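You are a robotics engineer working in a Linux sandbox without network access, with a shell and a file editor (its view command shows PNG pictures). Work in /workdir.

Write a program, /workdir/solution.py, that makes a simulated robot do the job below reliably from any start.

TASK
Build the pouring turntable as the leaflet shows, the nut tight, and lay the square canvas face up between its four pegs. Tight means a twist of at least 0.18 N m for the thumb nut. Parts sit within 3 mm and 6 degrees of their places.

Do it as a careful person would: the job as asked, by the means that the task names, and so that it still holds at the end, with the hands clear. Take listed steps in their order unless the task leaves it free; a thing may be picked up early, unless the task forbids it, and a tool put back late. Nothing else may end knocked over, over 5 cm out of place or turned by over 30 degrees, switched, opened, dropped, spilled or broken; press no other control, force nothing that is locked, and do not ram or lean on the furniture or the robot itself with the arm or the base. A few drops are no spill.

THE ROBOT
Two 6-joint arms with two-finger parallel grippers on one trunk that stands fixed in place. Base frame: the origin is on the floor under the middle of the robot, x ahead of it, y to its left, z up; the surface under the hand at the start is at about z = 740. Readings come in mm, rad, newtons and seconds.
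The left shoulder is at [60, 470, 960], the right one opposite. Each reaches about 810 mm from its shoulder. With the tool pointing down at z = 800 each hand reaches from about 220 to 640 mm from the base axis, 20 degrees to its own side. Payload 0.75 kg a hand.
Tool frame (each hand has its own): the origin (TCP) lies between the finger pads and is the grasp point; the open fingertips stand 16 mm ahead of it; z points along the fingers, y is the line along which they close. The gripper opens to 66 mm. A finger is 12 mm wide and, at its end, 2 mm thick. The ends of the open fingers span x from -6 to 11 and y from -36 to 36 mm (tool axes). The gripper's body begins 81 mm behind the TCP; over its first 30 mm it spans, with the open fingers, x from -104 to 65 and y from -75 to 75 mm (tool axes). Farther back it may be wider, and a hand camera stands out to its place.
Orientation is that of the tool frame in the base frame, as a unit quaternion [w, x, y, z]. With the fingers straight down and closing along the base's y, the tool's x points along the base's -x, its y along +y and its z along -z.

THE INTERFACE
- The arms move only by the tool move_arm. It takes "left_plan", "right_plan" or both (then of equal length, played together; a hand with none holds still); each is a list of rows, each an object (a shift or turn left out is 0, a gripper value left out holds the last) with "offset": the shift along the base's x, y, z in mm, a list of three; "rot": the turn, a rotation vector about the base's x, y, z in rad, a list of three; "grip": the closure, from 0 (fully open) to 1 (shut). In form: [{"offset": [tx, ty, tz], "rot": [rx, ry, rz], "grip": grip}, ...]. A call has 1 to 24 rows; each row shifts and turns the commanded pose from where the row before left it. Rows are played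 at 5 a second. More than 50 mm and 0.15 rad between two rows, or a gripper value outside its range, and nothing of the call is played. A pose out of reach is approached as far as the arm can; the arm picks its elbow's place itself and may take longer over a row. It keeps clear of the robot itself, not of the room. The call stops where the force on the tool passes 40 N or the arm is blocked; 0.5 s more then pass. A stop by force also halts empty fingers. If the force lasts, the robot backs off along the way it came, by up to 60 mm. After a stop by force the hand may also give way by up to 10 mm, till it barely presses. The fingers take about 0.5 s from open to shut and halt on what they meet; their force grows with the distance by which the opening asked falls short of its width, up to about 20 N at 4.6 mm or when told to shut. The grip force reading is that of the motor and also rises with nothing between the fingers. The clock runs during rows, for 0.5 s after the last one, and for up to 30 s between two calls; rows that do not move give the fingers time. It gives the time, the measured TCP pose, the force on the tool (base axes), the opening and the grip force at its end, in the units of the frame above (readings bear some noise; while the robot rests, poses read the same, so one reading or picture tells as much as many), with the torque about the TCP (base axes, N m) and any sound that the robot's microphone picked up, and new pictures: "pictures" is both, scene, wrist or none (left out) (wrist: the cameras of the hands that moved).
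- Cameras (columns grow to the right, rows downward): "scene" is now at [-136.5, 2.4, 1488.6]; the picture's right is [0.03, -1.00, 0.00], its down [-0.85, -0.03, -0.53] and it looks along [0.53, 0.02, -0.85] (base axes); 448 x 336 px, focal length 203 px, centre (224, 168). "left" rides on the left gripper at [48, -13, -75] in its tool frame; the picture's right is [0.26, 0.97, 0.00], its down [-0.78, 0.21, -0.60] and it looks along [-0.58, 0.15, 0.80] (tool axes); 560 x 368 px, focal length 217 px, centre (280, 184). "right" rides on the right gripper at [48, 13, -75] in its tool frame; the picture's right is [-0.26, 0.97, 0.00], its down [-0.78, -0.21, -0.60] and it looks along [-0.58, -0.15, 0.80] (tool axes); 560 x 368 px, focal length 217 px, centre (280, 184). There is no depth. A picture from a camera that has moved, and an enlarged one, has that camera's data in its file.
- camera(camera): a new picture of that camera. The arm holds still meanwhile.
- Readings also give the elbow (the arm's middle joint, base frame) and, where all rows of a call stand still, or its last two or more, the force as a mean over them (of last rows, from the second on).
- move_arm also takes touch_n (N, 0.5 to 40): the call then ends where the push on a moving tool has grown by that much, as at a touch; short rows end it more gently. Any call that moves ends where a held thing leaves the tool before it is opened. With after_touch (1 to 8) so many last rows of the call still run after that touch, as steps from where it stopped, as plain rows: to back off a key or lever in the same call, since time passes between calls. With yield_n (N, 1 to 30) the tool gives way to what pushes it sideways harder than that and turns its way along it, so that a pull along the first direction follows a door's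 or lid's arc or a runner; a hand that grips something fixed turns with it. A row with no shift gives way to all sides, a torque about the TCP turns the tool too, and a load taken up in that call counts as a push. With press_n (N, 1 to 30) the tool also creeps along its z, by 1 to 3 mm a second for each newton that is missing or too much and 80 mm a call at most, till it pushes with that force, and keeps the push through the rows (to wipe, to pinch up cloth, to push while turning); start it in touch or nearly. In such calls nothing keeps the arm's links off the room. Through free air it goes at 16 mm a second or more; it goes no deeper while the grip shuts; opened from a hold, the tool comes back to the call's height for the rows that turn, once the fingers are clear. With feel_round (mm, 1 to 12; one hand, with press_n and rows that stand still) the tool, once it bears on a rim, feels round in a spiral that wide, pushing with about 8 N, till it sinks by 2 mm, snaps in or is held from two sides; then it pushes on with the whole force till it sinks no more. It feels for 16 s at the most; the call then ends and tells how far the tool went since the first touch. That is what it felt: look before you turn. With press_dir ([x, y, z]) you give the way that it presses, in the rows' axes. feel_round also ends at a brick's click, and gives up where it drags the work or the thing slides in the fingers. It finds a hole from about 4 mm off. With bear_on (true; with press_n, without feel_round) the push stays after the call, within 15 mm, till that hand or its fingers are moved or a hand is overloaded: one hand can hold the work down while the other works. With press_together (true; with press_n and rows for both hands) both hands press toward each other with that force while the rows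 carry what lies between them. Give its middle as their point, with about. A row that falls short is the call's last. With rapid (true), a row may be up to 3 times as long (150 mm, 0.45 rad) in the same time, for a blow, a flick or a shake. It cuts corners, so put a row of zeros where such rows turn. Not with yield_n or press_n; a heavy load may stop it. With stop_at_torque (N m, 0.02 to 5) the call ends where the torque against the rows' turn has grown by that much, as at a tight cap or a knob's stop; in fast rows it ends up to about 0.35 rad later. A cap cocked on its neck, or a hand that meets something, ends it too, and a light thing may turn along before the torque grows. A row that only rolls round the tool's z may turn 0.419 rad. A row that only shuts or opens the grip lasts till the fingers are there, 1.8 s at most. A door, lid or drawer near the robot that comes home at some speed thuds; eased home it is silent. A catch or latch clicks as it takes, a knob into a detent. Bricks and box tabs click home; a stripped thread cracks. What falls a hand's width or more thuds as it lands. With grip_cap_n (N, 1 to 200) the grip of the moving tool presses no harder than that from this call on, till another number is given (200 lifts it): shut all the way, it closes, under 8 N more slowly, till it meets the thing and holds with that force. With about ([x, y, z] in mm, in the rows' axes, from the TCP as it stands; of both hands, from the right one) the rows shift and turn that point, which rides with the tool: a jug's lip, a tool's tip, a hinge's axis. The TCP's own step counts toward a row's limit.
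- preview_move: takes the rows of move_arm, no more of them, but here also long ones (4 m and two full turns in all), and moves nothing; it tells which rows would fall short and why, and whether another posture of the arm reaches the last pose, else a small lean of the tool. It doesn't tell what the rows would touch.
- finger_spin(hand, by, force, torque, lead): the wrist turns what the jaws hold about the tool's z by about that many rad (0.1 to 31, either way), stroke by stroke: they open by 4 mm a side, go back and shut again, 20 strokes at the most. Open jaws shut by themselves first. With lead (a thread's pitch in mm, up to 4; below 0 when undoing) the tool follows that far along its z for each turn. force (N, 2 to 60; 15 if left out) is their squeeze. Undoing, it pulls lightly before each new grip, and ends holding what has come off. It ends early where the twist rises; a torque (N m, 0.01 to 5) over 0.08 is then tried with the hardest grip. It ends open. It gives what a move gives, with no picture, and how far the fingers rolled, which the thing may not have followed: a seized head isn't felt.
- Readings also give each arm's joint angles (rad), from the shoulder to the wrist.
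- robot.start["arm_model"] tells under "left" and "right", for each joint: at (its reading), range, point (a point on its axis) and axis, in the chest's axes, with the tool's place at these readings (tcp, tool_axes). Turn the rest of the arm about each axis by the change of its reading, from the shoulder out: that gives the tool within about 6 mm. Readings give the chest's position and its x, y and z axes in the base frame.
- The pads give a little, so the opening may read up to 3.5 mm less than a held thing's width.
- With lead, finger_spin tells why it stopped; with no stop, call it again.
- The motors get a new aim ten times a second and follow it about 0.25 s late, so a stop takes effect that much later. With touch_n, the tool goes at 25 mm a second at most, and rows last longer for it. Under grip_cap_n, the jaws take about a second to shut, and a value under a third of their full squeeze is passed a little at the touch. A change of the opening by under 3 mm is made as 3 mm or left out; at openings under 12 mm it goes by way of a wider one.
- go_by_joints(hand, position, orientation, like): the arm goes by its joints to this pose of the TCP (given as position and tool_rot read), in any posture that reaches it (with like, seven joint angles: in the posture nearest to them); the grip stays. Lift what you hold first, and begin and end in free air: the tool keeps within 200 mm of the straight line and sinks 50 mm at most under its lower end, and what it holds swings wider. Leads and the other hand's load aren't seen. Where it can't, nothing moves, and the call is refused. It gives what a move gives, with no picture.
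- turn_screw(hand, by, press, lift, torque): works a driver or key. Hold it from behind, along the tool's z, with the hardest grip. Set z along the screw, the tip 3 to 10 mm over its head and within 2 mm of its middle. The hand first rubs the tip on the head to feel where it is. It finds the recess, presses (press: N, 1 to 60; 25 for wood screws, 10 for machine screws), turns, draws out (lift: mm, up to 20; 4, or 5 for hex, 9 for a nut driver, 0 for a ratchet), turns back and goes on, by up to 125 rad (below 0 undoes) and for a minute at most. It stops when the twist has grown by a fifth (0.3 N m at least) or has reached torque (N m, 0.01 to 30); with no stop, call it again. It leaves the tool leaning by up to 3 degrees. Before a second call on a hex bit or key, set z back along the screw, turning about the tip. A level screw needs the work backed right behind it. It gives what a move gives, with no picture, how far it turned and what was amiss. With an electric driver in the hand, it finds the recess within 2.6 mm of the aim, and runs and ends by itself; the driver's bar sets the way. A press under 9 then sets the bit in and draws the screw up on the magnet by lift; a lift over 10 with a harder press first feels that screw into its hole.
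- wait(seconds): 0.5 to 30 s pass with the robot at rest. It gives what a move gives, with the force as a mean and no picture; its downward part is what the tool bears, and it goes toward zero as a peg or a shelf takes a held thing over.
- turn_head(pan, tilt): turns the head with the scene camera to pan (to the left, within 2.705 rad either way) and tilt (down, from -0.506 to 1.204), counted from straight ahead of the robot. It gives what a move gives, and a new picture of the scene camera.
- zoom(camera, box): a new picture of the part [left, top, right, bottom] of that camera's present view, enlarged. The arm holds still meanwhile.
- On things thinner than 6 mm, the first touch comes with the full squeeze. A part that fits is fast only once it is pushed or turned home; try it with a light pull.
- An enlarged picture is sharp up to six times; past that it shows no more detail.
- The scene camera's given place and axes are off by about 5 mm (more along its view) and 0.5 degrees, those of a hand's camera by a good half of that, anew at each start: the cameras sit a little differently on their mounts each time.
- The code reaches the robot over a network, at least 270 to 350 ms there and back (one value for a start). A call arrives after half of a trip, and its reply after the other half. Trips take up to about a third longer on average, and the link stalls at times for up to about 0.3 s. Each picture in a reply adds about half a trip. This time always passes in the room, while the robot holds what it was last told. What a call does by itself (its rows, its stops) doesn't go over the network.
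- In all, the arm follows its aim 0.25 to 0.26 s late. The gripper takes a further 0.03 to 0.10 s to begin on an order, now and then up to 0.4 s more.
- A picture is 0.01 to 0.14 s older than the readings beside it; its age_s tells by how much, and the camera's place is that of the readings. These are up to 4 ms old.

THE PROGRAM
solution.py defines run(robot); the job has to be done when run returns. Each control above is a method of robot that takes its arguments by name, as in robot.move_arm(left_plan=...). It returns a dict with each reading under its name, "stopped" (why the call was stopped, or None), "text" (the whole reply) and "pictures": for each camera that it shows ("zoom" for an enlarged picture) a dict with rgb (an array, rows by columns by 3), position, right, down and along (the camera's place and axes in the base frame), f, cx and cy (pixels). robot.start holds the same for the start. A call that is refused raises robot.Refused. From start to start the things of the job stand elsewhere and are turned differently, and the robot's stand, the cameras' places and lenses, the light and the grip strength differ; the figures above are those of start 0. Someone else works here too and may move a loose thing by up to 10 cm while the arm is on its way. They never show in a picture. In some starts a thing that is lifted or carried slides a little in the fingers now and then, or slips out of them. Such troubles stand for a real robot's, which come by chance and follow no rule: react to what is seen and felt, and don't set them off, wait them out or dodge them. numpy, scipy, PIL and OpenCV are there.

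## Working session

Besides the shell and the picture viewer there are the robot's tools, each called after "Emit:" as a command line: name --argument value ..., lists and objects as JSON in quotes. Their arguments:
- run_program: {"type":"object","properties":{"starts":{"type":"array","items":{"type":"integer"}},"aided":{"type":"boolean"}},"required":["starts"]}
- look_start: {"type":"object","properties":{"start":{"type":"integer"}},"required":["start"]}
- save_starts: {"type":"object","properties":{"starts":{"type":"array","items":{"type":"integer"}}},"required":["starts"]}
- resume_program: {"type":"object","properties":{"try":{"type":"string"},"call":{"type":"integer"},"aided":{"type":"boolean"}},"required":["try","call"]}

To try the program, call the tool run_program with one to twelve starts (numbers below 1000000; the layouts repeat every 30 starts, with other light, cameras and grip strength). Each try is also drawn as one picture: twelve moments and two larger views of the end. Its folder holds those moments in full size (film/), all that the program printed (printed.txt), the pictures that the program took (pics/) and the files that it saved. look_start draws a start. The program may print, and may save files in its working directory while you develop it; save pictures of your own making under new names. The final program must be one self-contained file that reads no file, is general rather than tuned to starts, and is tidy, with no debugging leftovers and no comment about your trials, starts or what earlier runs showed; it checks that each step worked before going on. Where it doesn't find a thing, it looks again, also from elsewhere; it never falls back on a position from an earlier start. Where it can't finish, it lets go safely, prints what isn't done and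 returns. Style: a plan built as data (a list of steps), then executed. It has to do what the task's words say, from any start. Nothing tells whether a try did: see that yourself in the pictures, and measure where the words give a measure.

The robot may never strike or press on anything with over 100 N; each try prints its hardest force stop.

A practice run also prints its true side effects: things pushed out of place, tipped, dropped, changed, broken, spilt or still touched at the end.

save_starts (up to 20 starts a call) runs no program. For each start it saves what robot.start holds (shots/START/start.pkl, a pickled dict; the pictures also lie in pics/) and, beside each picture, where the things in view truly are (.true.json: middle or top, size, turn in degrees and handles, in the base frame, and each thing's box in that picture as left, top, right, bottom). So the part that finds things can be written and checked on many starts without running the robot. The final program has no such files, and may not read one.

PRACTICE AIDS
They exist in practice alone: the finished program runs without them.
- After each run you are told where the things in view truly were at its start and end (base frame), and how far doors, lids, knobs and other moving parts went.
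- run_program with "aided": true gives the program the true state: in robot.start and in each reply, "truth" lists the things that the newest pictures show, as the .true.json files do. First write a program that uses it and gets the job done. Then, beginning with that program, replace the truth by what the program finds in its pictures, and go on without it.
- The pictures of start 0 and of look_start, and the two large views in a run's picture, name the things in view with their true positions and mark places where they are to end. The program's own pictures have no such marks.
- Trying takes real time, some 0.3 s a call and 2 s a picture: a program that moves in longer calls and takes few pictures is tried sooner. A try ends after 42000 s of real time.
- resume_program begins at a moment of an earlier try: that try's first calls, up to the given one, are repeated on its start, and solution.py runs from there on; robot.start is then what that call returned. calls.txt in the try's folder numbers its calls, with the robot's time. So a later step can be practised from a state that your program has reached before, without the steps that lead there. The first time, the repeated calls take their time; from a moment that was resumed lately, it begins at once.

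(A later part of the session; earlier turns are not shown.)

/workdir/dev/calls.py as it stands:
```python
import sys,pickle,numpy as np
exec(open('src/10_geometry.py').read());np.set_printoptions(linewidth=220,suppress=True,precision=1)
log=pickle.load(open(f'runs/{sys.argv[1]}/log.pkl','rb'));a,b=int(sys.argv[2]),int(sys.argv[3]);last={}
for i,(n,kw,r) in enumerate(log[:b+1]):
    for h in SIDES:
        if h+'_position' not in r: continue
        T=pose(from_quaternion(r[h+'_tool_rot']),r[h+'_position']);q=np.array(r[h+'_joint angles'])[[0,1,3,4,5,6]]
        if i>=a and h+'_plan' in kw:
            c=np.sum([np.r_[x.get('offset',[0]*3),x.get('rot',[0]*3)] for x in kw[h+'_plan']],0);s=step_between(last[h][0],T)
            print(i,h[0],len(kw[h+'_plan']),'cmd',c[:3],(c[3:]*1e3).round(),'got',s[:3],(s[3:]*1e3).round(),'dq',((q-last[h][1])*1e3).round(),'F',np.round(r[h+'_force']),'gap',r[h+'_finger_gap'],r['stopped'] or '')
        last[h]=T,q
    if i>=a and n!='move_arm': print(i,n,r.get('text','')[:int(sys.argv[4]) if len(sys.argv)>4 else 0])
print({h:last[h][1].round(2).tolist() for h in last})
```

```bash
cd /workdir && cat src/60_hand.py; cat src/30_shapes.py
```

```text
# ---------------------------------------------------------------- cameras and hands

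PAD = np.array([1.8, 0.0, 12.0])    # the middle of the pads' gripping part, in the tool's frame
LIGHT_PRESS = {"press_n": 3, "press_dir": [0, 0, -1]}


class Camera(Frame):
    """A camera, a little off its given mount."""

    SLACK = [4, 4, 1, 0.01, 0.01, 0.02]     # how far a fit to one of its pictures may be off

    def __init__(self, world, robot, name, parent, local, spread):
        super().__init__(world, parent, local, spread)
        self.robot, self.name, self.gains = robot, name, np.ones(3)
        self.wide = View(robot.start["pictures"][name], self)

    def frame_points(self, points, border):
        """The part of the picture that holds these points."""
        pixels, size = self.wide.project(apply(inverse(self.pose), points)), self.wide.size
        low, high = np.clip(pixels.min(0) - border, 0, size), np.clip(pixels.max(0) + border, 0, size)
        extent = size * min(0.999, max(0.25, *((high - low) / size)))
        corner = np.clip((low + high - extent) / 2, 0, size - extent - 1e-3)
        return np.r_[corner, corner + extent]

    def shoot(self, part=None):
        if part is None:
            reply = self.robot.camera(camera=self.name)
        else:
            reply = self.robot.zoom(camera=self.name, box=part.tolist())
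        return self.view_of(next(iter(reply["pictures"].values())))

    def view_of(self, picture):
        self.note(camera_pose(picture))
        view = View(picture, self)
        if self.world.balance(view):
            self.gains = view.gains
        view.gains = self.gains
        return view

    def note(self, given):
        """Takes over the pose that the robot gives with a picture."""
        self.parent.local = given


class HandCamera(Camera):
    """It is placed by the arm's own readings, which are steadier than the pose given with a picture."""

    SLACK = [0] * 6

    def __init__(self, world, robot, arm, tool):
        self.arm, self.last = arm, arm.q
        mount = inverse(arm.kinematics.tool(arm.q)) @ camera_pose(robot.start["pictures"][arm.side])
        super().__init__(world, robot, arm.side, tool, mount, [3, 3, 3, 0.007, 0.007, 0.007])

    def note(self, given):
        self.world.fade(self.parent, Hand.PLAY, math.exp(-0.03 - np.linalg.norm(self.arm.q - self.last) / 3))
        self.last = self.arm.q


class Hand:
    """An arm with its gripper and camera, handled by the poses that it truly takes."""

    PLAY = [1, 1, 1, 0.003, 0.003, 0.003]    # what the arm's calibration leaves unexplained
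    OPEN = 66.0

    def __init__(self, world, robot, side):
        self.world, self.side, self.sign = world, side, 1 if side == "left" else -1
        self.arm = Arm(robot, side)
        self.kinematics = self.arm.kinematics
        self.flange = Flange(world, self.arm)
        self.tool = Frame(world, self.flange, np.eye(4), self.PLAY)
        self.camera = HandCamera(world, robot, self.arm, self.tool)
        self.gripper = Thing(world, "gripper", gripper_shape(self.arm.gap), self.tool)
        self.body, self.squeezing = body_points(side), False
        self.held = self.hold = None
        self.mishaps = []       # the poses in which something went wrong

    def true_pose(self, q):
        return pose(t=self.flange.local[:3]) @ self.kinematics.tool(q + self.flange.local[3:]) @ self.tool.local

    def joints_for(self, T):
        """The joint readings at which the tool truly has this pose; None if it cannot."""
        q = self.kinematics.solve(pose(t=-self.flange.local[:3]) @ T @ inverse(self.tool.local))
        if q is None:
            return None
        q = q - self.flange.local[3:]
        return q if self.kinematics.margin(q) > 0.02 else None

    def joints_toward(self, T, most=190):
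        """As joints_for, but drawn in toward the shoulder as far as is needed, up to most."""
        inward = -turn_z(self.bearing_of(T))[:3, 0]
        for pull in range(0, most + 1, 10):
            q = self.joints_for(pose(t=pull * inward) @ T)
            if q is not None:
                return q
        return None

    def bearing_of(self, T):
        """The direction from the shoulder to a pose, seen from above."""
        x, y = T[:2, 3] - self.kinematics.shoulder[:2]
        return math.atan2(y, x)

    def reach_to(self, T):
        return apart(T, self.kinematics.shoulder)

    def mishaps_near(self, T):
        steps = (step_between(T, other) for other in self.mishaps)
        return sum(np.linalg.norm(step[:3]) < 50 and np.linalg.norm(step[3:]) < 0.4 for step in steps)

    def cloud(self, gap, load=None):
        """Points on the hand and its load in the tool's frame, each with the room that it needs."""
        points = np.vstack([finger_points(gap), self.body])
        margins = np.minimum(1.2 + 0.07 * (16 - points[:, 2]), 10)
        if load is not None:
            carried = apply(load.local, shape_points(load.shape))
            points, margins = np.vstack([points, carried]), np.r_[margins, np.full(len(carried), 2.0)]
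        return points, margins

    def set_gap(self, gap):
        self.squeezing = gap == 0
        if abs(gap - self.arm.gap) > 1:
            self.arm.play([{"grip": float(np.clip(1 - gap / self.OPEN, 0, 1))}, {}])
            self.gripper.shape = gripper_shape(self.arm.gap)

    def follow(self, path, speed=35.0, gap=None, **options):
        """Goes through these joint angles, and makes sure that nothing stopped it."""
        if gap is not None:
            self.set_gap(gap)
        stopped = self.arm.drive(path, speed, **options)
        if stopped:
            raise Trouble(f"the {self.side} hand was stopped: {stopped}")

    def go(self, goal, speed=12.0, **options):
        """Goes straight to a pose."""
        step = step_between(self.tool.pose, goal)
        count = math.ceil(max(np.linalg.norm(step[:3]) / 20, np.linalg.norm(step[3:]) / 0.1, 1))
        path = [self.joints_toward(stepped(self.tool.pose, n / count * step), 30) for n in range(1, count + 1)]
        if any(q is None for q in path):
            raise Trouble(f"the {self.side} hand does not reach there")
        self.follow(path, speed, **options)

    def rise(self, height, way=UP):
        self.go(pose(t=height * way) @ self.tool.pose)

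    def withdraw(self):
        """Takes a hand that is down among the things out: up with a load, else back along its fingers."""
        T = self.tool.pose
        if T[2, 3] < TABLE + 150:
            goal = shift(z=45) @ T if self.held else backed_off(T) if T[2, 2] > -0.6 else T @ shift(z=-50)
            self.nudge(goal[:3, 3] - T[:3, 3])

    def nudge(self, move, turn=(0, 0, 0), speed=8.0):
        """Shifts and turns the tool a little."""
        q = self.arm.q + self.flange.local[3:]
        J = self.kinematics.jacobian(q, self.kinematics.tool(q)[:3, 3])
        weights = np.array([1, 1, 1, 200, 200, 200])
        change = np.linalg.solve((J.T * weights ** 2) @ J + 9 * np.eye(6), (J.T * weights ** 2) @ np.r_[move, turn])
        self.follow([self.arm.q + change], speed)

    def trim(self, move, sink=0.0):
        """Shifts the fingertips sideways by the wrist alone, which sticks least, while the arm sinks."""
        axis, move = self.tool.pose[:3, 2], np.clip(move[:2], -8, 8)
        move = np.r_[move, -(move @ axis[:2]) / axis[2]]
        stopped = self.arm.play([{"offset": (move - (0, 0, sink)).tolist(),
                                  "rot": (np.cross(axis, move) / Kinematics.HAND).tolist()}])
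        if stopped:
            raise Trouble(f"the {self.side} hand was stopped: {stopped}")

    def roll(self, angle, **options):
        """Rolls the last joint alone to this angle; gives the reason if it was stopped."""
        axis = self.arm.command(self.arm.q + self.arm.lead)[:3, 2]
        count = math.ceil(abs(angle - self.arm.q[5]) / 0.14) or 1
        return self.arm.play([{"rot": ((angle - self.arm.q[5]) / count * axis).tolist()}] * count, **options)

    def touch_down(self):
        """Brings the fingertips lightly onto what is just under them."""
        self.arm.play([{}] * 6, **LIGHT_PRESS)

    def feel_in(self):
        """Feels round for the hole under the held thing."""
        self.arm.play([{}], feel_round=3, **LIGHT_PRESS)
        self.arm.relax()

    def push(self, goal, force):
        """Goes to a pose, pushes there with this force and eases off; gives how far it stayed above the pose."""
        q = self.joints_for(goal)
        if q is None:
            raise Trouble(f"the {self.side} hand cannot push there")
        self.follow([q] + [q + self.arm.lead_for(q, force, PAD)] * 5, speed=4)
        short = self.tool.pose[2, 3] - goal[2, 3]
        dlog('   push', step_between(goal, self.tool.pose)[:3], self.arm.force)
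        self.arm.relax()
        return short

    def haul(self, goal):
        """Goes to a pose against a drag, leading by as much as that takes."""
        self.go(goal, speed=8)
        for _ in range(4):
            short = step_between(self.tool.pose, goal)[:3] * (1, 1, 0)
            if np.linalg.norm(short) < 8 or np.linalg.norm(self.arm.force) > 26:
                return
            way = short / np.linalg.norm(short)
            lead = self.arm.lead_for(self.arm.q, min(8, 0.3 * np.linalg.norm(short)) * way, PAD)
            dlog('   haul', short, self.arm.force)
            self.arm.play(self.arm.rows([self.arm.q + self.arm.lead, self.arm.q + self.arm.lead + lead], 6))

    def hover(self, goal, within=2.5):
        """Corrects the tool's pose with the whole arm, ending on a way down."""
        for _ in range(3):
            error = step_between(self.tool.pose, goal)
            if math.hypot(*error[:2]) < within and -3 < error[2] < 2 and np.linalg.norm(error[3:]) < 0.02:
                return
            self.nudge(error[:3] * 0.9, error[3:])

    def settle(self, goal, within=0.8):
        """Brings the tool down to a goal that is near; gives the shift that is left."""
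        for _ in range(8):
            error = step_between(self.tool.pose, goal)[:3]
            if math.hypot(*error[:2]) < within and error[2] > -0.9 or self.arm.force[2] > 11:
                break
            self.trim(0.85 * error, np.clip(-0.8 * error[2], 0, 4))
        return step_between(self.tool.pose, goal)[:3]

# ---------------------------------------------------------------- shapes

@dataclass
class Circle:
    radius: float
    z: float
    x: float = 0.0

    @property
    def length(self):
        return 2 * math.pi * self.radius

    def sample(self, s, eye):
        c, n = np.cos(2 * np.pi * s), np.sin(2 * np.pi * s)
        return np.c_[self.x + self.radius * c, self.radius * n, 0 * s + self.z], np.c_[-n, c, 0 * s]


@dataclass
class Line:
    a: tuple
    b: tuple

    @property
    def length(self):
        return math.dist(self.a, self.b)

    def sample(self, s, eye):
        along = np.subtract(self.b, self.a)
        return self.a + np.outer(s, along), np.tile(along / self.length, (len(s), 1))


@dataclass
class Cylinder:
    """An upright cylinder; as an edge, its two flanks."""
    radius: float
    low: float
    high: float

    @property
    def length(self):
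        return 2 * (self.high - self.low)

    def sample(self, s, eye):
        half = math.acos(min(1.0, self.radius / max(math.hypot(eye[0], eye[1]), 1e-6)))
        angle = math.atan2(eye[1], eye[0]) + half * (-1.0) ** np.arange(len(s))
        points = np.c_[self.radius * np.cos(angle), self.radius * np.sin(angle),
                       self.low + s * (self.high - self.low)]
        return points, np.tile([0, 0, 1.0], (len(s), 1))

    def hides(self, points, rays, grow):
        with np.errstate(all="ignore"):
            a, b = ((z - points[:, 2]) / rays[:, 2] for z in (self.low - grow, self.high + grow))
            rr, rp = (rays[:, :2] ** 2).sum(1), (rays[:, :2] * points[:, :2]).sum(1)
            root = np.sqrt(rp ** 2 - rr * ((points[:, :2] ** 2).sum(1) - (self.radius + grow) ** 2))
            enter = np.maximum(np.minimum(a, b), (-rp - root) / rr)
            leave = np.minimum(np.maximum(a, b), (-rp + root) / rr)
            return np.maximum(enter, 0) < np.minimum(leave, 1)

    def distance(self, points):
        out = np.c_[np.hypot(points[:, 0], points[:, 1]) - self.radius,
                    np.maximum(self.low - points[:, 2], points[:, 2] - self.high)]
        return np.linalg.norm(np.maximum(out, 0), axis=1) + np.minimum(out.max(1), 0)


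class Convex:
    """The points p with normal . p <= offset for each of its faces."""

    def __init__(self, faces):
        faces = np.array(faces, float)
        faces /= np.linalg.norm(faces[:, :3], axis=1)[:, None]
        self.normals, self.offsets = faces[:, :3], faces[:, 3]

    def hides(self, points, rays, grow):
        rate = rays @ self.normals.T
        rate[np.abs(rate) < 1e-9] = 1e-9
        cross = (self.offsets + grow - points @ self.normals.T) / rate
        return np.where(rate < 0, cross, 0).max(1).clip(0) < np.where(rate > 0, cross, 1).min(1).clip(None, 1)

    def distance(self, points):
        return (points @ self.normals.T - self.offsets).max(1)


def box(x0, x1, y0, y1, z0, z1):
    return Convex([(-1, 0, 0, -x0), (1, 0, 0, x1), (0, -1, 0, -y0), (0, 1, 0, y1),
                   (0, 0, -1, -z0), (0, 0, 1, z1)])


def rectangle(x0, x1, y0, y1, z):
    corners = [(x0, y0, z), (x1, y0, z), (x1, y1, z), (x0, y1, z), (x0, y0, z)]
    return [Line(a, b) for a, b in itertools.pairwise(corners)]


@dataclass
class Shape:
    """A thing in its own frame, whose origin lies in the middle of its underside."""
    edges: list
    solids: list
    colour: str = ""
    face: tuple = ()        # the face that shows the colour: half length, half width, height
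    inner: float = 0.0      # within this radius that face shows something else
    period: float = 0.0     # the turn after which it looks the same; 0 for a round thing
    height: float = 0.0
    rests: tuple = ()       # the tilts at which it may lie when it has fallen
    reverse: str = ""       # the shape that it has the look of when it is upside down

    @property
    def radius(self):
        return math.hypot(*self.face[:2]) if self.period else self.face[0]

    @property
    def middle(self):
        """The height of the middle of the body that has the face."""
        return (self.face[2] + (0 if self.period else self.solids[0].low)) / 2

    def covers(self, x, y, grow=0.0):
        """Which places lie on the face, widened by grow."""
        if self.period:
            return (np.abs(x) <= self.face[0] + grow) & (np.abs(y) <= self.face[1] + grow)
        return np.hypot(x, y) <= self.face[0] + grow


def slab(half_length, half_width, height, colour, period=math.pi):
    extent = (-half_length, half_length, -half_width, half_width)
    return Shape(rectangle(*extent, height), [box(*extent, 0, height)], colour,
                 (half_length, half_width, height), period=period, height=height)


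def ring(radius, height, bore, colour, **more):
    return Shape([Circle(radius, height), Circle(bore, height)], [Cylinder(radius, 0, height)], colour,
                 (radius, radius, height), bore, height=height, **more)


HOLE_REACH = 82.0       # from the middle of a cross arm to its end holes
END_HOLES = [Circle(4.3, 14, x) for x in (-HOLE_REACH, HOLE_REACH)]
ARM_RESTS = (0.07, 0.18, 0.32, math.pi)

SHAPES = {
    "foot": Shape([Circle(70, 10), Circle(70, 0), Circle(12, 24), Circle(12, 30), Cylinder(12, 24, 30),
                   Cylinder(5, 30, 60.5), Circle(5, 60.5), Circle(3.5, 62)],
                  [Cylinder(70, 0, 10), Cylinder(50, 10, 14.5), Cylinder(30, 14.5, 19.5), Cylinder(12, 19.5, 30),
                   Cylinder(5, 30, 60.5), Cylinder(3.5, 60.5, 62)], "dark", (70, 70, 20), 14, height=62),
    "bearing": ring(17.5, 11, 5.3, "grey", rests=(0.5, 1.0)),
    "hub": Shape([Circle(24, 28), Circle(24, 0), Cylinder(24, 0, 28), Cylinder(4, 28, 50), Circle(3, 51)],
                 [Cylinder(24, 0, 28), Cylinder(4, 28, 50)], "dark", (24, 24, 28), 6, height=51,
                 rests=(1.57, 2.3)),
    "stud": Shape([Cylinder(4, 28, 50), Circle(3, 51)], [Cylinder(4, 28, 50), Cylinder(3, 50, 51)],
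                  face=(5, 5, 51), height=51),
    "blue arm": Shape(rectangle(-100, -15.6, -15, 15, 14) + rectangle(15.6, 100, -15, 15, 14) + END_HOLES
                      + [Circle(4.5, 6.7)] + [Line((-100, y, 0), (100, y, 0)) for y in (-15, 15)]
                      + [Line((-15.6, y, 6.7), (15.6, y, 6.7)) for y in (-15, 15)],
                      [box(-100, -15.6, -15, 15, 0, 14), box(15.6, 100, -15, 15, 0, 14),
                       box(-16, 16, -15, 15, 0, 6.7)], "blue", (100, 15, 14), 6, math.pi, 14, ARM_RESTS, "pink arm"),
    "pink arm": Shape(rectangle(-100, 100, -15, 15, 14) + END_HOLES + [Circle(4.5, 14)],
                      [box(-100, 100, -15, 15, 0, 14)], "pink", (100, 15, 14), 6, math.pi, 14, ARM_RESTS, "blue arm"),
    "washer": ring(12, 2, 4.3, "grey", rests=(0.55,)),
    "nut": ring(13.8, 11, 4.25, "brass", rests=(0.5, 1.0), reverse="nut"),
    "peg": Shape([Circle(14, 24), Circle(14, 12), Cylinder(14, 12, 24), Cylinder(6, 24, 34), Circle(6, 34),
                  Circle(6, 24), Circle(2, 38), Cylinder(4, 1, 12), Circle(3.5, 0)],
                 [Cylinder(14, 12, 24), Cylinder(6, 24, 34), Cylinder(4, 0, 12), Cylinder(2, 34, 38)],
                 "yellow", (14, 14, 24), height=38, rests=(0.45, 0.84, 1.57, 2.24)),
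    "canvas": Shape(rectangle(-75, 75, -75, 75, 17) + rectangle(-75, 75, -75, 75, 0)
                    + [Line((x, y, 0), (x, y, 17)) for x in (-75, 75) for y in (-75, 75)],
                    [box(-75, 75, -75, 75, 0, 17)], "white", (75, 75, 17), 0, math.pi / 2, 17),
    "stand": slab(30, 65, 40, "wood"),
    "peg block": slab(105, 20, 16, "wood"),
    "washer board": slab(55, 28, 8, "wood"),
    "rib": slab(4, 21, 8, "wood"),
    "leaflet": Shape([Line((0, -210, 4), (0, 210, 4))] + [Line((0, y, 4), (143, y, 264)) for y in (-210, 210)],
                     [Convex([(-260, 0, 143, 143 * 4), (1, 0, 0, 195), (0, -1, 0, 210), (0, 1, 0, 210),
                              (0, 0, 1, 266)])], "grey", (30, 210, 4), period=2 * math.pi, height=266),
    "spinning hand": Shape([], [Cylinder(35, 85, 145), Cylinder(62, 145, 180), Cylinder(82, 180, 198),
                                Cylinder(110, 198, 400)], face=(110, 110, 0), height=400),
    "deck": Shape([], [box(-400, 178, -700, 700, 0, 96)], face=(2000, 2000, 0)),
}


def gripper_shape(gap):
    """A gripper in the tool's frame, with the edges of its fingertips."""
    edges = []
    solids = [box(-33, 33, -75, 75, -115, -81), box(38, 63, -25, 25, -100, -86),
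              box(-104, -45, -26, 26, -165, -98), box(-40, 40, -40, 40, -235, -115)]
    for s in (-1, 1):
        y = gap / 2
        inner, outer = np.array([-2.5, s * y, 16]), np.array([7.2, s * (y + 1.5), 16])
        edges += [Line(inner, (7.2, s * y, 16)),
                  Line(inner, inner + 25 * np.array([-0.34, s * 0.095, -1])),
                  Line(outer, outer + 25 * np.array([0.2, s * 0.435, -1]))]
        solids.append(Convex([(0, 0, 1, 16), (0, 0, -1, 80), (0, -s, 0, -y),
                              (0, s, 0.435, y + 1.5 + 0.435 * 16),
                              (-1, 0, 0.34, 2.5 + 0.34 * 16), (1, 0, 0.2, 7.2 + 0.2 * 16)]))
        solids.append(box(0, 30, *sorted((s * (y + 10), s * (y + 45))), -81, -49))
    return Shape(edges, solids, face=(110, 110, 0), height=235)


def lattice(*ranges):
    """Points on the surface of a box that is given as (from, to, count) for each axis."""
    points = np.stack(np.meshgrid(*(np.linspace(*r) for r in ranges)), -1).reshape(-1, 3)
    return points[((points == points.min(0)) | (points == points.max(0))).any(1)]


def finger_points(gap):
    sections = []
    for back, s in itertools.product((0, 4, 9, 15, 22, 30, 39, 49, 60, 72, 85), (-1, 1)):
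        wide = min(back, 64)
        sections.append(lattice((-2.7 - 0.34 * wide, 7.4 + 0.2 * wide + 8 * (back > 60), 4),
                                (s * gap / 2, s * (gap / 2 + 2 + 0.435 * wide), 2 if back < 20 else 3),
                                (16 - back, 16 - back, 1)))
    return np.vstack(sections)


def body_points(side):
    """The gripper's rail, its two cameras and the wrist, in the tool's frame."""
    y = -13 if side == "left" else 13
    return np.vstack([lattice((-33, 33, 5), (-75, 75, 11), (-115, -81, 3)),
                      lattice((38, 63, 3), (y - 12, y + 12, 3), (-92, -66, 3)),
                      lattice((-104, -45, 5), (-26, 26, 4), (-165, -98, 4)),
                      lattice((-40, 40, 4), (-40, 40, 4), (-235, -115, 6))])


def shape_points(shape):
    """Points all over a thing's edges."""
    counts = [max(4, int(edge.length / 9)) for edge in shape.edges]
    points = np.vstack([edge.sample((np.arange(n) + 0.5) / n, (1e3, 0, 0))[0]
                        for edge, n in zip(shape.edges, counts)])
    top = points[points[:, 2] == shape.face[2]]
    return np.vstack([points, top * [1, 1, 0]]) if len(shape.solids) == 1 else points


def lying(shape, angle):
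    """The pose of a thing that lies tipped by this angle, with its body over the origin."""
    rise = shape.face[0] * math.sin(angle) + (shape.face[2] - shape.middle) * abs(math.cos(angle))
    return shift(z=rise) @ turn_y(angle) @ shift(z=-shape.middle)
```

```bash
cd /workdir && cat solution.py && python3 dev/calls.py 069_start111 108 162 | cut -c1-260; cat runs/069_start111/printed.txt | head -30; ls runs/069_start111
```

```text
def run(robot):
    print({k: v for k, v in robot.start.items() if any(w in k for w in ("_position", "gap", "_force", "clock")) or k == "text"})
    for cam in ("right", "left"):
        robot.camera(camera=cam)
    robot.zoom(camera="right", box=[140, 0, 420, 184])
Trying to put the blue arm on the stud: the blue arm did not stay in its place.
Trying to put the blue arm on the stud: no blue arm is to be found.
Trying to put the blue arm on the stud: no blue arm is to be found.
Trying to put the blue arm on the stud: the blue arm is not where it should be.
Trying to put the blue arm on the stud: no blue arm is to be found.
Trying to put the blue arm on the stud: no blue arm is to be found.
Not done: put the blue arm on the stud; put the pink arm across it; put the washer on the stud; set the thumb nut on the stud; screw the thumb nut tight; put a peg into the first hole of the blue arm; put a peg into the second hole of the blue arm; put a peg into the first hole of the pink arm; put a peg into the second hole of the pink arm; lay the canvas between the pegs
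calls.txt
film.png
printed.txt
solution.pyTraceback (most recent call last):
  File "/workdir/dev/calls.py", line 3, in <module>
    log=pickle.load(open(f'runs/{sys.argv[1]}/log.pkl','rb'));a,b=int(sys.argv[2]),int(sys.argv[3]);last={}
                    ~~~~^^^^^^^^^^^^^^^^^^^^^^^^^^^^^^^^^^^^
FileNotFoundError: [Errno 2] No such file or directory: 'runs/069_start111/log.pkl'
```

Emit:
resume_program --try "069_start111" --call 138 --aided true

```text
start 111: the program ran to its end; ended at 256 s after 3 calls; force stops 0; side effects: spin hub on the floor; picture: runs/073_start111/film.png
truly, at the start (base frame, mm): spindle foot middle [524.0, 15.0, 771.0], turned 161.0 degrees; thrust bearing middle [340.0, 268.0, 745.0], turned 180.0 degrees; turntable hub middle [322.0, 142.0, 765.0], turned 73.0 degrees; blue cross arm middle [399.0, -148.0, 747.0], turned 92.0 degrees; pink cross arm middle [332.0, -302.0, 747.0], turned -91.0 degrees; canvas peg middle [459.0, -137.0, 763.0], turned -89.0 degrees; canvas peg middle [461.0, -192.0, 763.0], turned -89.0 degrees; canvas peg middle [462.0, -247.0, 763.0], turned -89.0 degrees; canvas peg middle [390.0, -336.0, 759.0], turned -73.0 degrees; square blank canvas middle [555.0, 255.0, 788.0], turned -101.0 degrees; thumb nut middle [594.0, -214.0, 753.0], turned -148.0 degrees; peg block middle [461.0, -219.0, 748.0], turned -89.0 degrees; canvas stand block middle [555.0, 255.0, 760.0], turned -101.0 degrees; washer board middle [578.0, -194.0, 748.0], turned -73.0 degrees
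truly, at the end (base frame, mm): spindle foot middle [319.0, 81.0, 771.0], turned 161.0 degrees; thrust bearing middle [318.0, 82.0, 775.0], turned 12.0 degrees; turntable hub middle [-201.0, 1169.0, 25.0], turned 143.0 degrees; blue cross arm middle [399.0, -148.0, 747.0], turned 92.0 degrees; pink cross arm middle [332.0, -302.0, 747.0], turned -91.0 degrees; canvas peg middle [390.0, -336.0, 759.0], turned -73.0 degrees; square blank canvas middle [555.0, 255.0, 788.0], turned -101.0 degrees; canvas stand block middle [555.0, 255.0, 760.0], turned -101.0 degrees; peg block middle [461.0, -219.0, 748.0], turned -89.0 degrees
{'text': 'taken', 'clock': 254.0, 'left_position': [337.3, 438.4, 989.6], 'left_force': [1.5, -0.1, 0.2], 'left_finger_gap': 62.6, 'left_grip_force': 0.1, 'right_position': [295.7, 93.6, 857.1], 'right_force': [1.2, 1.9, -4.3], 'right_finger_gap': 65.9, 'right_grip_force': 0.1}
```

```bash
cd /workdir && sed -n 108,145p runs/069_start111/calls.txt | cut -c1-220; ls runs/073_start111 runs/073_start111/pics | head -30
```

```text
108 202.0 s move_arm
109 203.6 s move_arm
110 205.9 s move_arm
111 206.2 s camera
112 207.0 s zoom
113 213.1 s move_arm
114 214.6 s move_arm
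115 220.3 s move_arm
116 220.7 s camera
117 222.1 s move_arm
118 223.4 s move_arm
119 223.7 s camera
120 225.2 s move_arm
121 226.2 s move_arm
122 227.3 s move_arm
123 228.4 s move_arm
124 229.5 s move_arm
125 230.6 s move_arm
126 232.1 s move_arm
127 238.0 s move_arm
128 240.7 s move_arm
129 242.4 s move_arm
130 244.1 s move_arm
131 245.4 s move_arm
132 246.7 s move_arm
133 247.8 s move_arm
134 248.8 s move_arm
135 249.9 s move_arm
136 251.4 s move_arm
137 253.7 s move_arm
138 254.0 s camera
139 260.4 s move_arm
140 261.7 s move_arm
141 266.6 s move_arm
142 266.9 s camera
143 268.3 s move_arm
144 269.6 s move_arm
145 270.0 s camera
runs/073_start111:
calls.txt
film
film.png
pics
printed.txt
solution.py

runs/073_start111/pics:
166_right.json
166_right.png
167_right.json
167_right.png
168_left.json
168_left.png
169_zoom.json
169_zoom.png
```

Emit:
resume_program --try "069_start111" --call 128 --aided true

```text
start 111: the program ran to its end; ended at 242 s after 3 calls; force stops 0; side effects: spin hub is still touched; picture: runs/074_start111/film.png
truly, at the start (base frame, mm): spindle foot middle [524.0, 15.0, 771.0], turned 161.0 degrees; thrust bearing middle [340.0, 268.0, 745.0], turned 180.0 degrees; turntable hub middle [322.0, 142.0, 765.0], turned 73.0 degrees; blue cross arm middle [399.0, -148.0, 747.0], turned 92.0 degrees; pink cross arm middle [332.0, -302.0, 747.0], turned -91.0 degrees; canvas peg middle [459.0, -137.0, 763.0], turned -89.0 degrees; canvas peg middle [461.0, -192.0, 763.0], turned -89.0 degrees; canvas peg middle [462.0, -247.0, 763.0], turned -89.0 degrees; canvas peg middle [390.0, -336.0, 759.0], turned -73.0 degrees; square blank canvas middle [555.0, 255.0, 788.0], turned -101.0 degrees; thumb nut middle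 [594.0, -214.0, 753.0], turned -148.0 degrees; peg block middle [461.0, -219.0, 748.0], turned -89.0 degrees; canvas stand block middle [555.0, 255.0, 760.0], turned -101.0 degrees; washer board middle [578.0, -194.0, 748.0], turned -73.0 degrees
truly, at the end (base frame, mm): spindle foot middle [379.0, 53.0, 771.0], turned 161.0 degrees; thrust bearing middle [379.0, 53.0, 776.0], turned 9.0 degrees; turntable hub middle [378.0, 53.0, 812.0], turned 3.0 degrees; blue cross arm middle [399.0, -148.0, 747.0], turned 92.0 degrees; pink cross arm middle [332.0, -302.0, 747.0], turned -91.0 degrees; canvas peg middle [459.0, -137.0, 763.0], turned -89.0 degrees; canvas peg middle [462.0, -247.0, 763.0], turned -89.0 degrees; canvas peg middle [390.0, -336.0, 759.0], turned -73.0 degrees; square blank canvas middle [555.0, 255.0, 788.0], turned -101.0 degrees; canvas stand block middle [555.0, 255.0, 760.0], turned -101.0 degrees; peg block middle [461.0, -219.0, 748.0], turned -89.0 degrees; leaflet middle [780.0, 125.0, 873.0], turned -95.0 degrees
{'text': "clock: 240.7\nleft_position: [337.5, 438.1, 989.4]\nleft_tool_rot: [0.016, 0.0, 0.999, -0.048]\nleft_force: [1.9, -0.5, -0.4]\nleft_torque: [0.06, 0.0, -0.09]\nleft_finger_gap: 62.6\nleft_grip_force: 0.0\nleft_joint angles: [0.047, -0.257, 0.0, 2.087, 0.098, 1.276, 0.019]\nleft_elbow: [42.0, 471.1, 1265.2]\nright_position: [372.0, 55.7, 806.4]\nright_tool_rot: [0.203, -0.572, 0.788, 0.106]\nright_force: [18.6, 6.7, -2.5]\nright_torque: [0.02, 0.03, -0.03]\nright_finger_gap: 43.9\nright_grip_force: 20.6\nright_joint angles: [1.023, 0.803, 0.0, 1.253, 0.063, 0.625, -0.276]\nright_elbow: [194.1, -249.9, 1125.1]\nright joints allow a turn about the tool's z of: [3.316, -2.793]\nchest position: [0.2, -0.3, 959.9]\nchest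 axes: [[1.0, 0.0, -0.0002], [0.0, 1.0, 0.0001], [0.0002, -0.0001, 1.0]]\nhead pan, tilt: [0.002, 1.0]", 'clock': 240.7, 'left_position': [337.5, 438.1, 989.4], 'left_force': [1.9, -0.5, -0.4], 'left_finger_gap': 62.6, 'left_grip_force': 0.0, 'right_position': [372.0, 55.7, 806.4], 'right_force': [18.6, 6.7, -2.5], 'right_finger_gap': 43.9, 'right_grip_force': 20.6}
```

Emit:
resume_program --try "069_start111" --call 131 --aided true

```text
start 111: the program ran to its end; ended at 247 s after 3 calls; force stops 0; side effects: spin hub is still touched; picture: runs/075_start111/film.png
truly, at the start (base frame, mm): spindle foot middle [524.0, 15.0, 771.0], turned 161.0 degrees; thrust bearing middle [340.0, 268.0, 745.0], turned 180.0 degrees; turntable hub middle [322.0, 142.0, 765.0], turned 73.0 degrees; blue cross arm middle [399.0, -148.0, 747.0], turned 92.0 degrees; pink cross arm middle [332.0, -302.0, 747.0], turned -91.0 degrees; canvas peg middle [459.0, -137.0, 763.0], turned -89.0 degrees; canvas peg middle [461.0, -192.0, 763.0], turned -89.0 degrees; canvas peg middle [462.0, -247.0, 763.0], turned -89.0 degrees; canvas peg middle [390.0, -336.0, 759.0], turned -73.0 degrees; square blank canvas middle [555.0, 255.0, 788.0], turned -101.0 degrees; thumb nut middle [594.0, -214.0, 753.0], turned -148.0 degrees; peg block middle [461.0, -219.0, 748.0], turned -89.0 degrees; canvas stand block middle [555.0, 255.0, 760.0], turned -101.0 degrees; washer board middle [578.0, -194.0, 748.0], turned -73.0 degrees
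truly, at the end (base frame, mm): spindle foot middle [337.0, 73.0, 771.0], turned 161.0 degrees; thrust bearing middle [338.0, 73.0, 775.0], turned 9.0 degrees; turntable hub middle [337.0, 74.0, 811.0], turned 6.0 degrees; blue cross arm middle [399.0, -148.0, 747.0], turned 92.0 degrees; pink cross arm middle [332.0, -302.0, 747.0], turned -91.0 degrees; canvas peg middle [390.0, -336.0, 759.0], turned -73.0 degrees; square blank canvas middle [555.0, 255.0, 788.0], turned -101.0 degrees; canvas stand block middle [555.0, 255.0, 760.0], turned -101.0 degrees; peg block middle [461.0, -219.0, 748.0], turned -89.0 degrees; washer board middle [578.0, -194.0, 748.0], turned -73.0 degrees; leaflet middle [780.0, 125.0, 873.0], turned -95.0 degrees
{'text': "clock: 245.4\nleft_position: [337.4, 438.2, 989.5]\nleft_tool_rot: [0.017, -0.001, 0.999, -0.048]\nleft_force: [1.6, -0.5, -0.4]\nleft_torque: [0.05, 0.0, -0.09]\nleft_finger_gap: 62.6\nleft_grip_force: 0.0\nleft_joint angles: [0.047, -0.257, 0.0, 2.087, 0.098, 1.276, 0.021]\nleft_elbow: [42.0, 471.1, 1265.2]\nright_position: [331.0, 76.1, 806.1]\nright_tool_rot: [0.19, -0.59, 0.775, 0.121]\nright_force: [16.3, 1.5, 0.7]\nright_torque: [-0.15, -0.25, -0.09]\nright_finger_gap: 43.9\nright_grip_force: 20.6\nright_joint angles: [1.093, 0.803, 0.0, 1.251, 0.093, 0.641, -0.272]\nright_elbow: [178.1, -241.9, 1125.1]\nright joints allow a turn about the tool's z of: [3.316, -2.793]\nchest position: [0.2, -0.3, 959.9]\nchest axes: [[1.0, 0.0, -0.0003], [0.0, 1.0, 0.0002], [0.0003, -0.0002, 1.0]]\nhead pan, tilt: [0.002, 1.0]", 'clock': 245.4, 'left_position': [337.4, 438.2, 989.5], 'left_force': [1.6, -0.5, -0.4], 'left_finger_gap': 62.6, 'left_grip_force': 0.0, 'right_position': [331.0, 76.1, 806.1], 'right_force': [16.3, 1.5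, 0.7], 'right_finger_gap': 43.9, 'right_grip_force': 20.6}
```

Emit:
resume_program --try "069_start111" --call 135 --aided true

```text
start 111: the program ran to its end; ended at 252 s after 3 calls; force stops 0; side effects: spin hub is still touched; picture: runs/076_start111/film.png
truly, at the start (base frame, mm): spindle foot middle [524.0, 15.0, 771.0], turned 161.0 degrees; thrust bearing middle [340.0, 268.0, 745.0], turned 180.0 degrees; turntable hub middle [322.0, 142.0, 765.0], turned 73.0 degrees; blue cross arm middle [399.0, -148.0, 747.0], turned 92.0 degrees; pink cross arm middle [332.0, -302.0, 747.0], turned -91.0 degrees; canvas peg middle [459.0, -137.0, 763.0], turned -89.0 degrees; canvas peg middle [461.0, -192.0, 763.0], turned -89.0 degrees; canvas peg middle [462.0, -247.0, 763.0], turned -89.0 degrees; canvas peg middle [390.0, -336.0, 759.0], turned -73.0 degrees; square blank canvas middle [555.0, 255.0, 788.0], turned -101.0 degrees; thumb nut middle [594.0, -214.0, 753.0], turned -148.0 degrees; peg block middle [461.0, -219.0, 748.0], turned -89.0 degrees; canvas stand block middle [555.0, 255.0, 760.0], turned -101.0 degrees; washer board middle [578.0, -194.0, 748.0], turned -73.0 degrees
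truly, at the end (base frame, mm): spindle foot middle [320.0, 81.0, 771.0], turned 161.0 degrees; thrust bearing middle [320.0, 81.0, 775.0], turned 9.0 degrees; turntable hub middle [320.0, 81.0, 811.0], turned 7.0 degrees; blue cross arm middle [399.0, -148.0, 747.0], turned 92.0 degrees; pink cross arm middle [332.0, -302.0, 747.0], turned -91.0 degrees; canvas peg middle [390.0, -336.0, 759.0], turned -73.0 degrees; square blank canvas middle [555.0, 255.0, 788.0], turned -101.0 degrees; canvas stand block middle [555.0, 255.0, 760.0], turned -101.0 degrees; peg block middle [461.0, -219.0, 748.0], turned -89.0 degrees; washer board middle [578.0, -194.0, 748.0], turned -73.0 degrees
{'text': "clock: 249.9\nleft_position: [337.4, 438.3, 989.5]\nleft_tool_rot: [0.017, -0.001, 0.999, -0.048]\nleft_force: [1.4, -0.4, -0.4]\nleft_torque: [0.05, 0.01, -0.09]\nleft_finger_gap: 62.6\nleft_grip_force: 0.0\nleft_joint angles: [0.045, -0.257, 0.0, 2.087, 0.098, 1.276, 0.021]\nleft_elbow: [41.0, 471.1, 1265.2]\nright_position: [313.8, 83.0, 805.4]\nright_tool_rot: [0.183, -0.597, 0.771, 0.128]\nright_force: [2.5, -6.4, -1.0]\nright_torque: [0.21, -0.1, -0.11]\nright_finger_gap: 43.9\nright_grip_force: 20.6\nright_joint angles: [1.119, 0.803, 0.0, 1.255, 0.11, 0.641, -0.272]\nright_elbow: [172.1, -238.9, 1126.1]\nright joints allow a turn about the tool's z of: [3.316, -2.793]\nchest position: [0.1, -0.2, 959.9]\nchest axes: [[1.0, 0.0, -0.0002], [0.0, 1.0, 0.0], [0.0002, 0.0, 1.0]]\nhead pan, tilt: [0.002, 1.0]", 'clock': 249.9, 'left_position': [337.4, 438.3, 989.5], 'left_force': [1.4, -0.4, -0.4], 'left_finger_gap': 62.6, 'left_grip_force': 0.0, 'right_position': [313.8, 83.0, 805.4], 'right_force': [2.5, -6.4, -1.0], 'right_finger_gap': 43.9, 'right_grip_force': 20.6}
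```

```bash
cd /workdir && cat src/20_arm.py; cat src/40_vision.py
```

```text
# ---------------------------------------------------------------- arms

class Kinematics:
    """One arm as the robot's own model has it."""

    JOINTS = [0, 1, 3, 4, 5, 6]
    AXES = [2, 1, 1, 2, 1, 2]
    CRANK, UPPER, FOREARM, HAND = 59.55, 300.0, 299.9, 199.8

    def __init__(self, start, side):
        model = start["arm_model"][side]
        self.shoulder = np.array(model["point"][1]) + start["chest position"]
        self.signs = np.array([-1, 1, 1, -1, 1, -1]) if side == "left" else np.ones(6)
        self.low, self.high = np.array(model["range"])[self.JOINTS].T

    def frames(self, q):
        """The frame of each joint, and last that of the tool."""
        turret = pose(t=self.shoulder) @ turn_z(q[0])
        upper = turret @ turn_y(q[1])
        elbow = upper @ shift(self.CRANK, 0, self.UPPER) @ turn_y(q[2])
        forearm = elbow @ shift(z=self.FOREARM) @ turn_z(q[3])
        wrist = forearm @ turn_y(q[4])
        flange = wrist @ turn_z(q[5])
        return [turret, upper, elbow, forearm, wrist, flange, flange @ shift(z=self.HAND)]

    def tool(self, q):
        return self.frames(q)[-1]

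    def jacobian(self, q, origin=(0, 0, 0)):
        frames = np.array(self.frames(q)[:6])
        axes = frames[np.arange(6), :3, self.AXES]
        return np.vstack([np.cross(frames[:, :3, 3] - origin, axes).T, axes.T])

    def solve(self, T):
        """Joint angles for a tool pose, with the elbow up and the wrist not flipped; None if too far."""
        x, y, z = T[:3, 3] - self.HAND * T[:3, 2] - self.shoulder
        upper, crank = math.hypot(self.CRANK, self.UPPER), math.atan2(self.CRANK, self.UPPER)
        cosine = (x * x + y * y + z * z - upper ** 2 - self.FOREARM ** 2) / (2 * upper * self.FOREARM)
        if abs(cosine) > 1:
            return None
        bend = math.acos(cosine)
        q0, q2 = math.atan2(y, x), bend + crank
        q1 = (math.atan2(math.hypot(x, y), z) - crank
              - math.atan2(self.FOREARM * math.sin(bend), upper + self.FOREARM * cosine))
        M = (turn_z(q0) @ turn_y(q1 + q2)).T @ T
        return np.array([q0, q1, q2, math.atan2(M[1, 2], M[0, 2]), tilt(M), math.atan2(M[2, 1], -M[2, 0])])

    def margin(self, q):
        """How far the joints stay from their ends, and the elbow and the wrist from being straight."""
        return min((q - self.low).min(), (self.high - q).min(), q[2] - 0.4, q[4] - 0.2)

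    def refine(self, q, T):
        """The coarse joint readings, sharpened by the tool's pose."""
        weights = np.array([20, 20, 20, 1500, 1500, 1500.0])
        here = self.tool(q)
        J = self.jacobian(q, here[:3, 3]) * weights[:, None]
        return q + np.linalg.solve(J.T @ J + 1000.0 ** 2 * np.eye(6), J.T @ (step_between(here, T) * weights))


class Arm:
    """Drives one arm in its joints, allowing for how far each soft joint trails its command."""

    GIVE = np.array([6.3, 6.3, 6.3, 15, 15, 15]) * 1e-3                             # rad per N m
    BAND = np.array([[-3, -16, -7, 0, 0, 0], [3, 7, 4.5, 0, 0, 0]]) * 1e-3          # the lead that overcomes friction
    SAG, SAG_AT = 5.4, (0, 0, -126)     # the weight that the motors leave to the joints' springs, and where on the tool

    def __init__(self, robot, side):
        self.robot, self.side = robot, side
        self.kinematics = Kinematics(robot.start, side)
        self.read(robot.start)

    def read(self, reply):
        get = lambda name: reply[f"{self.side}_{name}"]
        joints = np.array(get("joint angles"))[Kinematics.JOINTS] * self.kinematics.signs
        self.q = self.kinematics.refine(joints, pose(from_quaternion(get("tool_rot")), get("position")))
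        self.gap = get("finger_gap")
        self.force, self.torque = np.array(get("force")), np.array(get("torque"))
        wrist = self.kinematics.frames(self.q)[4][:3, 3]
        self.lead = -self.GIVE * (self.kinematics.jacobian(self.q, wrist).T @ np.r_[self.force / 1000, self.torque])

    @property
    def twist(self):
        """The torque with which the last joint turns the tool clockwise, with that joint's friction."""
        return -self.torque @ self.kinematics.tool(self.q)[:3, 2]

    def lead_for(self, q, force, at):
        """The lead with which the arm pushes with this force at a point of the tool."""
        J = self.kinematics.jacobian(q, apply(self.kinematics.tool(q), at))
        return self.GIVE * (np.asarray(force) / 1000 @ J[:3])

    def command(self, q):
        """The pose to command for these joint angles."""
        return self.kinematics.tool(q + self.lead_for(q, (0, 0, self.SAG), self.SAG_AT))

    def rows(self, path, speed):
        """Rows through the joint angles in path, each of speed mm at most."""
        rows = []
        for a, b in itertools.pairwise(path):
            count, excess = 0, max(np.abs(b - a).max() / 0.1, 1)
            while excess >= 1:
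                count = math.ceil(max(count, 1) * excess)
                steps = np.array([step_between(*pair)
                                  for pair in itertools.pairwise(map(self.command, np.linspace(a, b, count + 1)))])
                excess = (np.linalg.norm(steps.reshape(-1, 2, 3), axis=2) / (speed, 0.12)).max() - 0.15
            rows += [{"offset": step[:3].tolist(), "rot": step[3:].tolist()} for step in steps]
        return rows

    def play(self, rows, **options):
        """Plays rows; gives the reason if they were stopped."""
        for first in range(0, len(rows), 24):
            reply = self.robot.move_arm(**{f"{self.side}_plan": rows[first:first + 24]}, **options)
            self.read(reply)
            if reply["stopped"]:
                return reply["stopped"]
        return None

    def drive(self, path, speed=35.0, **options):
        """Goes through the joint angles in path."""
        before, lead = self.q, np.clip(self.lead, *self.BAND)
        aims = [before + self.lead]
        for q in path:
            lead = np.where(np.abs(q - before) > 0.0015, np.where(q < before, *self.BAND), lead)
            aims.append(q + lead)
            before = q
        return self.play(self.rows(aims, speed), **options)

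    def relax(self):
        """Takes the commanded pose back till the arm pushes on nothing."""
        for _ in range(3):
            self.play(self.rows([self.q + 0.65 * self.lead, self.q], 15.0))
            if np.abs(self.lead[:3]).max() < 0.006:
                break

# ---------------------------------------------------------------- pictures

def camera_pose(picture):
    u, _, v = np.linalg.svd(np.array([picture["right"], picture["down"], picture["along"]], float).T)
    return pose(u @ v, picture["position"])


METALS = ("grey", "brass")     # they mirror, so their colour may fail


def shows_colour(rgb, colour, strict):
    """Which of these colours, scaled so that the table is (140, 95, 65), belong to a class."""
    r, g, b = np.moveaxis(np.log(np.maximum(rgb, 2)), -1, 0)
    red, warm, light = r - g, g - b, np.log(np.maximum(rgb.mean(-1), 2) / 100)
    wide = 0.17 if strict else 0.23
    neutral, golden = (np.abs(red - 0.05) < wide) & (np.abs(warm) < wide), warm - red > 0.45
    bright = light - 2.5 * (red - 0.35)
    return {"dark": lambda: (neutral | (light < -1)) & (light < (-0.25 if strict else 0.5)),
            "grey": lambda: neutral & (light > (-0.3 if strict else -1.0)),
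            "white": lambda: neutral & (light > (0.3 if strict else 0.0)),
            "blue": lambda: red + warm < -0.4,
            "pink": lambda: red - warm > 0.5,
            "yellow": lambda: golden & (warm > np.where(bright > 0, 0.95, 2.05)) if strict else golden,
            "brass": lambda: golden & (bright < 0.1) if strict else warm - red > 0.2,
            "table": lambda: (np.abs(red - 0.39) < wide) & (np.abs(warm - 0.38) < wide) & (light > -0.35),
            "wood": lambda: (warm - red > (0.12 if strict else 0.06)) & (red > 0.1)}[colour]()


class View:
    """A picture together with the frame of the camera that took it."""

    def __init__(self, picture, camera):
        self.camera, self.rgb = camera, np.asarray(picture["rgb"], np.float32)
        self.focal, self.centre = picture["f"], np.array([picture["cx"], picture["cy"]]) - 0.5
        self.size = np.array(self.rgb.shape[1::-1])
        self.smooth = cv2.GaussianBlur(self.rgb, (0, 0), 0.8)
        self.cache, self.gains = {}, np.ones(3)

    def project(self, points):
        """Pixels of points that are given in the camera's frame."""
        return self.centre + self.focal * points[:, :2] / np.maximum(points[:, 2:], 1.0)

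    def shows(self, points, border=4):
        pixels = self.project(points)
        return (points[:, 2] > 20) & (pixels > border).all(1) & (pixels < self.size - 1 - border).all(1)

    def is_near(self, T):
        return np.linalg.norm(T[:3, 3] - self.camera.pose[:3, 3]) < 215

    def colours(self, points):
        """The colours at points of the base frame, which must be in the picture."""
        x, y = np.rint(self.project(apply(inverse(self.camera.pose), points))).astype(int).T
        return self.smooth[y, x] * self.gains

    def yellow_spots(self, near):
        """The middles of the yellow patches of a peg's size on the table round this pose."""
        x, y = np.mgrid[-150:150, -150:150] + near[:2, 3, None, None]
        points = np.c_[x.ravel(), y.ravel(), np.full(x.size, TABLE + 14)]
        yellow = self.shows(apply(inverse(self.camera.pose), points))
        yellow[yellow] = shows_colour(self.colours(points[yellow]), "yellow", True)
        _, _, stats, middles = cv2.connectedComponentsWithStats(yellow.reshape(x.shape).astype(np.uint8))
        return [middle[::-1] + (x[0, 0], y[0, 0]) for middle, area in zip(middles, stats[:, 4]) if 250 < area < 2500]

    def table_front(self):
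        """How far ahead the table begins."""
        x, y = np.mgrid[190:320:2, -400:401:50]
        bare = shows_colour(self.colours(np.c_[x.ravel(), y.ravel(), np.full(x.size, TABLE)]), "table", False)
        return x[(bare.reshape(x.shape).mean(1) > 0.4).argmax(), 0]

    def slopes(self, blur):
        if blur not in self.cache:
            image = cv2.GaussianBlur(self.rgb, (0, 0), blur) * blur / 8
            gx, gy = cv2.Sobel(image, -1, 1, 0), cv2.Sobel(image, -1, 0, 1)
            self.cache[blur] = np.dstack([(gx * gx).sum(2), (gx * gy).sum(2), (gy * gy).sum(2)])
        return self.cache[blur]

    def edge_support(self, pixels, normals, blur):
        """How well each set of pixels lies on edges that run across the normals."""
        x, y = np.moveaxis(np.clip(np.rint(pixels), 0, self.size - 1).astype(int), -1, 0)
        g = self.slopes(blur)[y, x]
        across = (g * np.c_[normals[:, 0] ** 2, 2 * normals.prod(1), normals[:, 1] ** 2]).sum(-1)
        along = g[..., 0] + g[..., 2] - across
        strength = np.maximum(np.sqrt(np.abs(across)) - np.sqrt(np.abs(along)), 0)
        return (strength / (strength + 6)).mean(-1)

    def nearest_edges(self, pixels, normals, spread):
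        """The distance along each normal to the likeliest edge, and its weight."""
        steps = np.arange(-int(3 * spread + 3), int(3 * spread + 3) + 0.1, 0.5)
        tangents = np.c_[normals[:, 1], -normals[:, 0]]
        profile = 0
        for aside in (-1.5, 0, 1.5):
            at = ((pixels + aside * tangents)[:, None] + steps[:, None] * normals[:, None]).astype(np.float32)
            profile = profile + cv2.remap(self.smooth, at[..., 0], at[..., 1], cv2.INTER_LINEAR,
                                          borderMode=cv2.BORDER_REPLICATE) / 3
        slope = np.linalg.norm(profile[:, 2:] - profile[:, :-2], axis=2)
        a, b, c = slope[:, :-2], slope[:, 1:-1], slope[:, 2:]
        peak = (b >= a) & (b > c) & (b > 2)
        distance = steps[2:-2] + 0.25 * (a - c) / np.minimum(a - 2 * b + c, -1e-6) * peak
        weight = peak * b / (b + 6) * np.exp(-0.5 * (distance / spread) ** 2)
        best = np.arange(len(pixels)), weight.argmax(1)
        return distance[best], weight[best]
```

Emit:
resume_program --try "069_start111" --call 136 --aided true

```text
start 111: the program ran to its end; ended at 253 s after 3 calls; force stops 0; side effects: spin hub on the floor; picture: runs/077_start111/film.png
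truly, at the start (base frame, mm): spindle foot middle [524.0, 15.0, 771.0], turned 161.0 degrees; thrust bearing middle [340.0, 268.0, 745.0], turned 180.0 degrees; turntable hub middle [322.0, 142.0, 765.0], turned 73.0 degrees; blue cross arm middle [399.0, -148.0, 747.0], turned 92.0 degrees; pink cross arm middle [332.0, -302.0, 747.0], turned -91.0 degrees; canvas peg middle [459.0, -137.0, 763.0], turned -89.0 degrees; canvas peg middle [461.0, -192.0, 763.0], turned -89.0 degrees; canvas peg middle [462.0, -247.0, 763.0], turned -89.0 degrees; canvas peg middle [390.0, -336.0, 759.0], turned -73.0 degrees; square blank canvas middle [555.0, 255.0, 788.0], turned -101.0 degrees; thumb nut middle [594.0, -214.0, 753.0], turned -148.0 degrees; peg block middle [461.0, -219.0, 748.0], turned -89.0 degrees; canvas stand block middle [555.0, 255.0, 760.0], turned -101.0 degrees; washer board middle [578.0, -194.0, 748.0], turned -73.0 degrees
truly, at the end (base frame, mm): spindle foot middle [319.0, 81.0, 771.0], turned 161.0 degrees; thrust bearing middle [318.0, 82.0, 775.0], turned 12.0 degrees; turntable hub middle [-218.0, 1149.0, 31.0], turned 51.0 degrees; blue cross arm middle [399.0, -148.0, 747.0], turned 92.0 degrees; pink cross arm middle [332.0, -302.0, 747.0], turned -91.0 degrees; square blank canvas middle [555.0, 255.0, 788.0], turned -101.0 degrees; canvas stand block middle [555.0, 255.0, 760.0], turned -101.0 degrees; washer board middle [578.0, -194.0, 748.0], turned -73.0 degrees
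{'text': "clock: 251.4\nleft_position: [337.4, 438.3, 989.6]\nleft_tool_rot: [0.017, -0.001, 0.999, -0.048]\nleft_force: [1.2, -0.2, -0.4]\nleft_mean force: [1.96, 0.02, -0.66]\nleft_torque: [0.0, -0.04, -0.03]\nleft_finger_gap: 62.6\nleft_grip_force: 0.1\nleft_joint angles: [0.045, -0.257, 0.0, 2.087, 0.098, 1.276, 0.021]\nleft_elbow: [41.2, 471.0, 1264.9]\nright_position: [308.5, 87.4, 808.2]\nright_tool_rot: [0.186, -0.601, 0.766, 0.132]\nright_force: [5.0, 3.0, 2.9]\nright_mean force: [3.03, -0.25, -0.13]\nright_torque: [-0.03, 0.18, 0.14]\nright_finger_gap: 65.9\nright_grip_force: 0.1\nright_joint angles: [1.129, 0.799, 0.0, 1.253, 0.11, 0.637, -0.274]\nright_elbow: [169.9, -237.9, 1125.9]\nright joints allow a turn about the tool's z of: [3.316, -2.793]\nchest position: [0.0, -0.2, 959.9]\nchest axes: [[1.0, 0.0, 0.0], [0.0, 1.0, 0.0], [0.0, 0.0, 1.0]]\nhead pan, tilt: [0.002, 1.0]", 'clock': 251.4, 'left_position': [337.4, 438.3, 989.6], 'left_force': [1.2, -0.2, -0.4], 'left_finger_gap': 62.6, 'left_grip_force': 0.1, 'right_position': [308.5, 87.4, 808.2], 'right_force': [5.0, 3.0, 2.9], 'right_finger_gap': 65.9, 'right_grip_force': 0.1}
```

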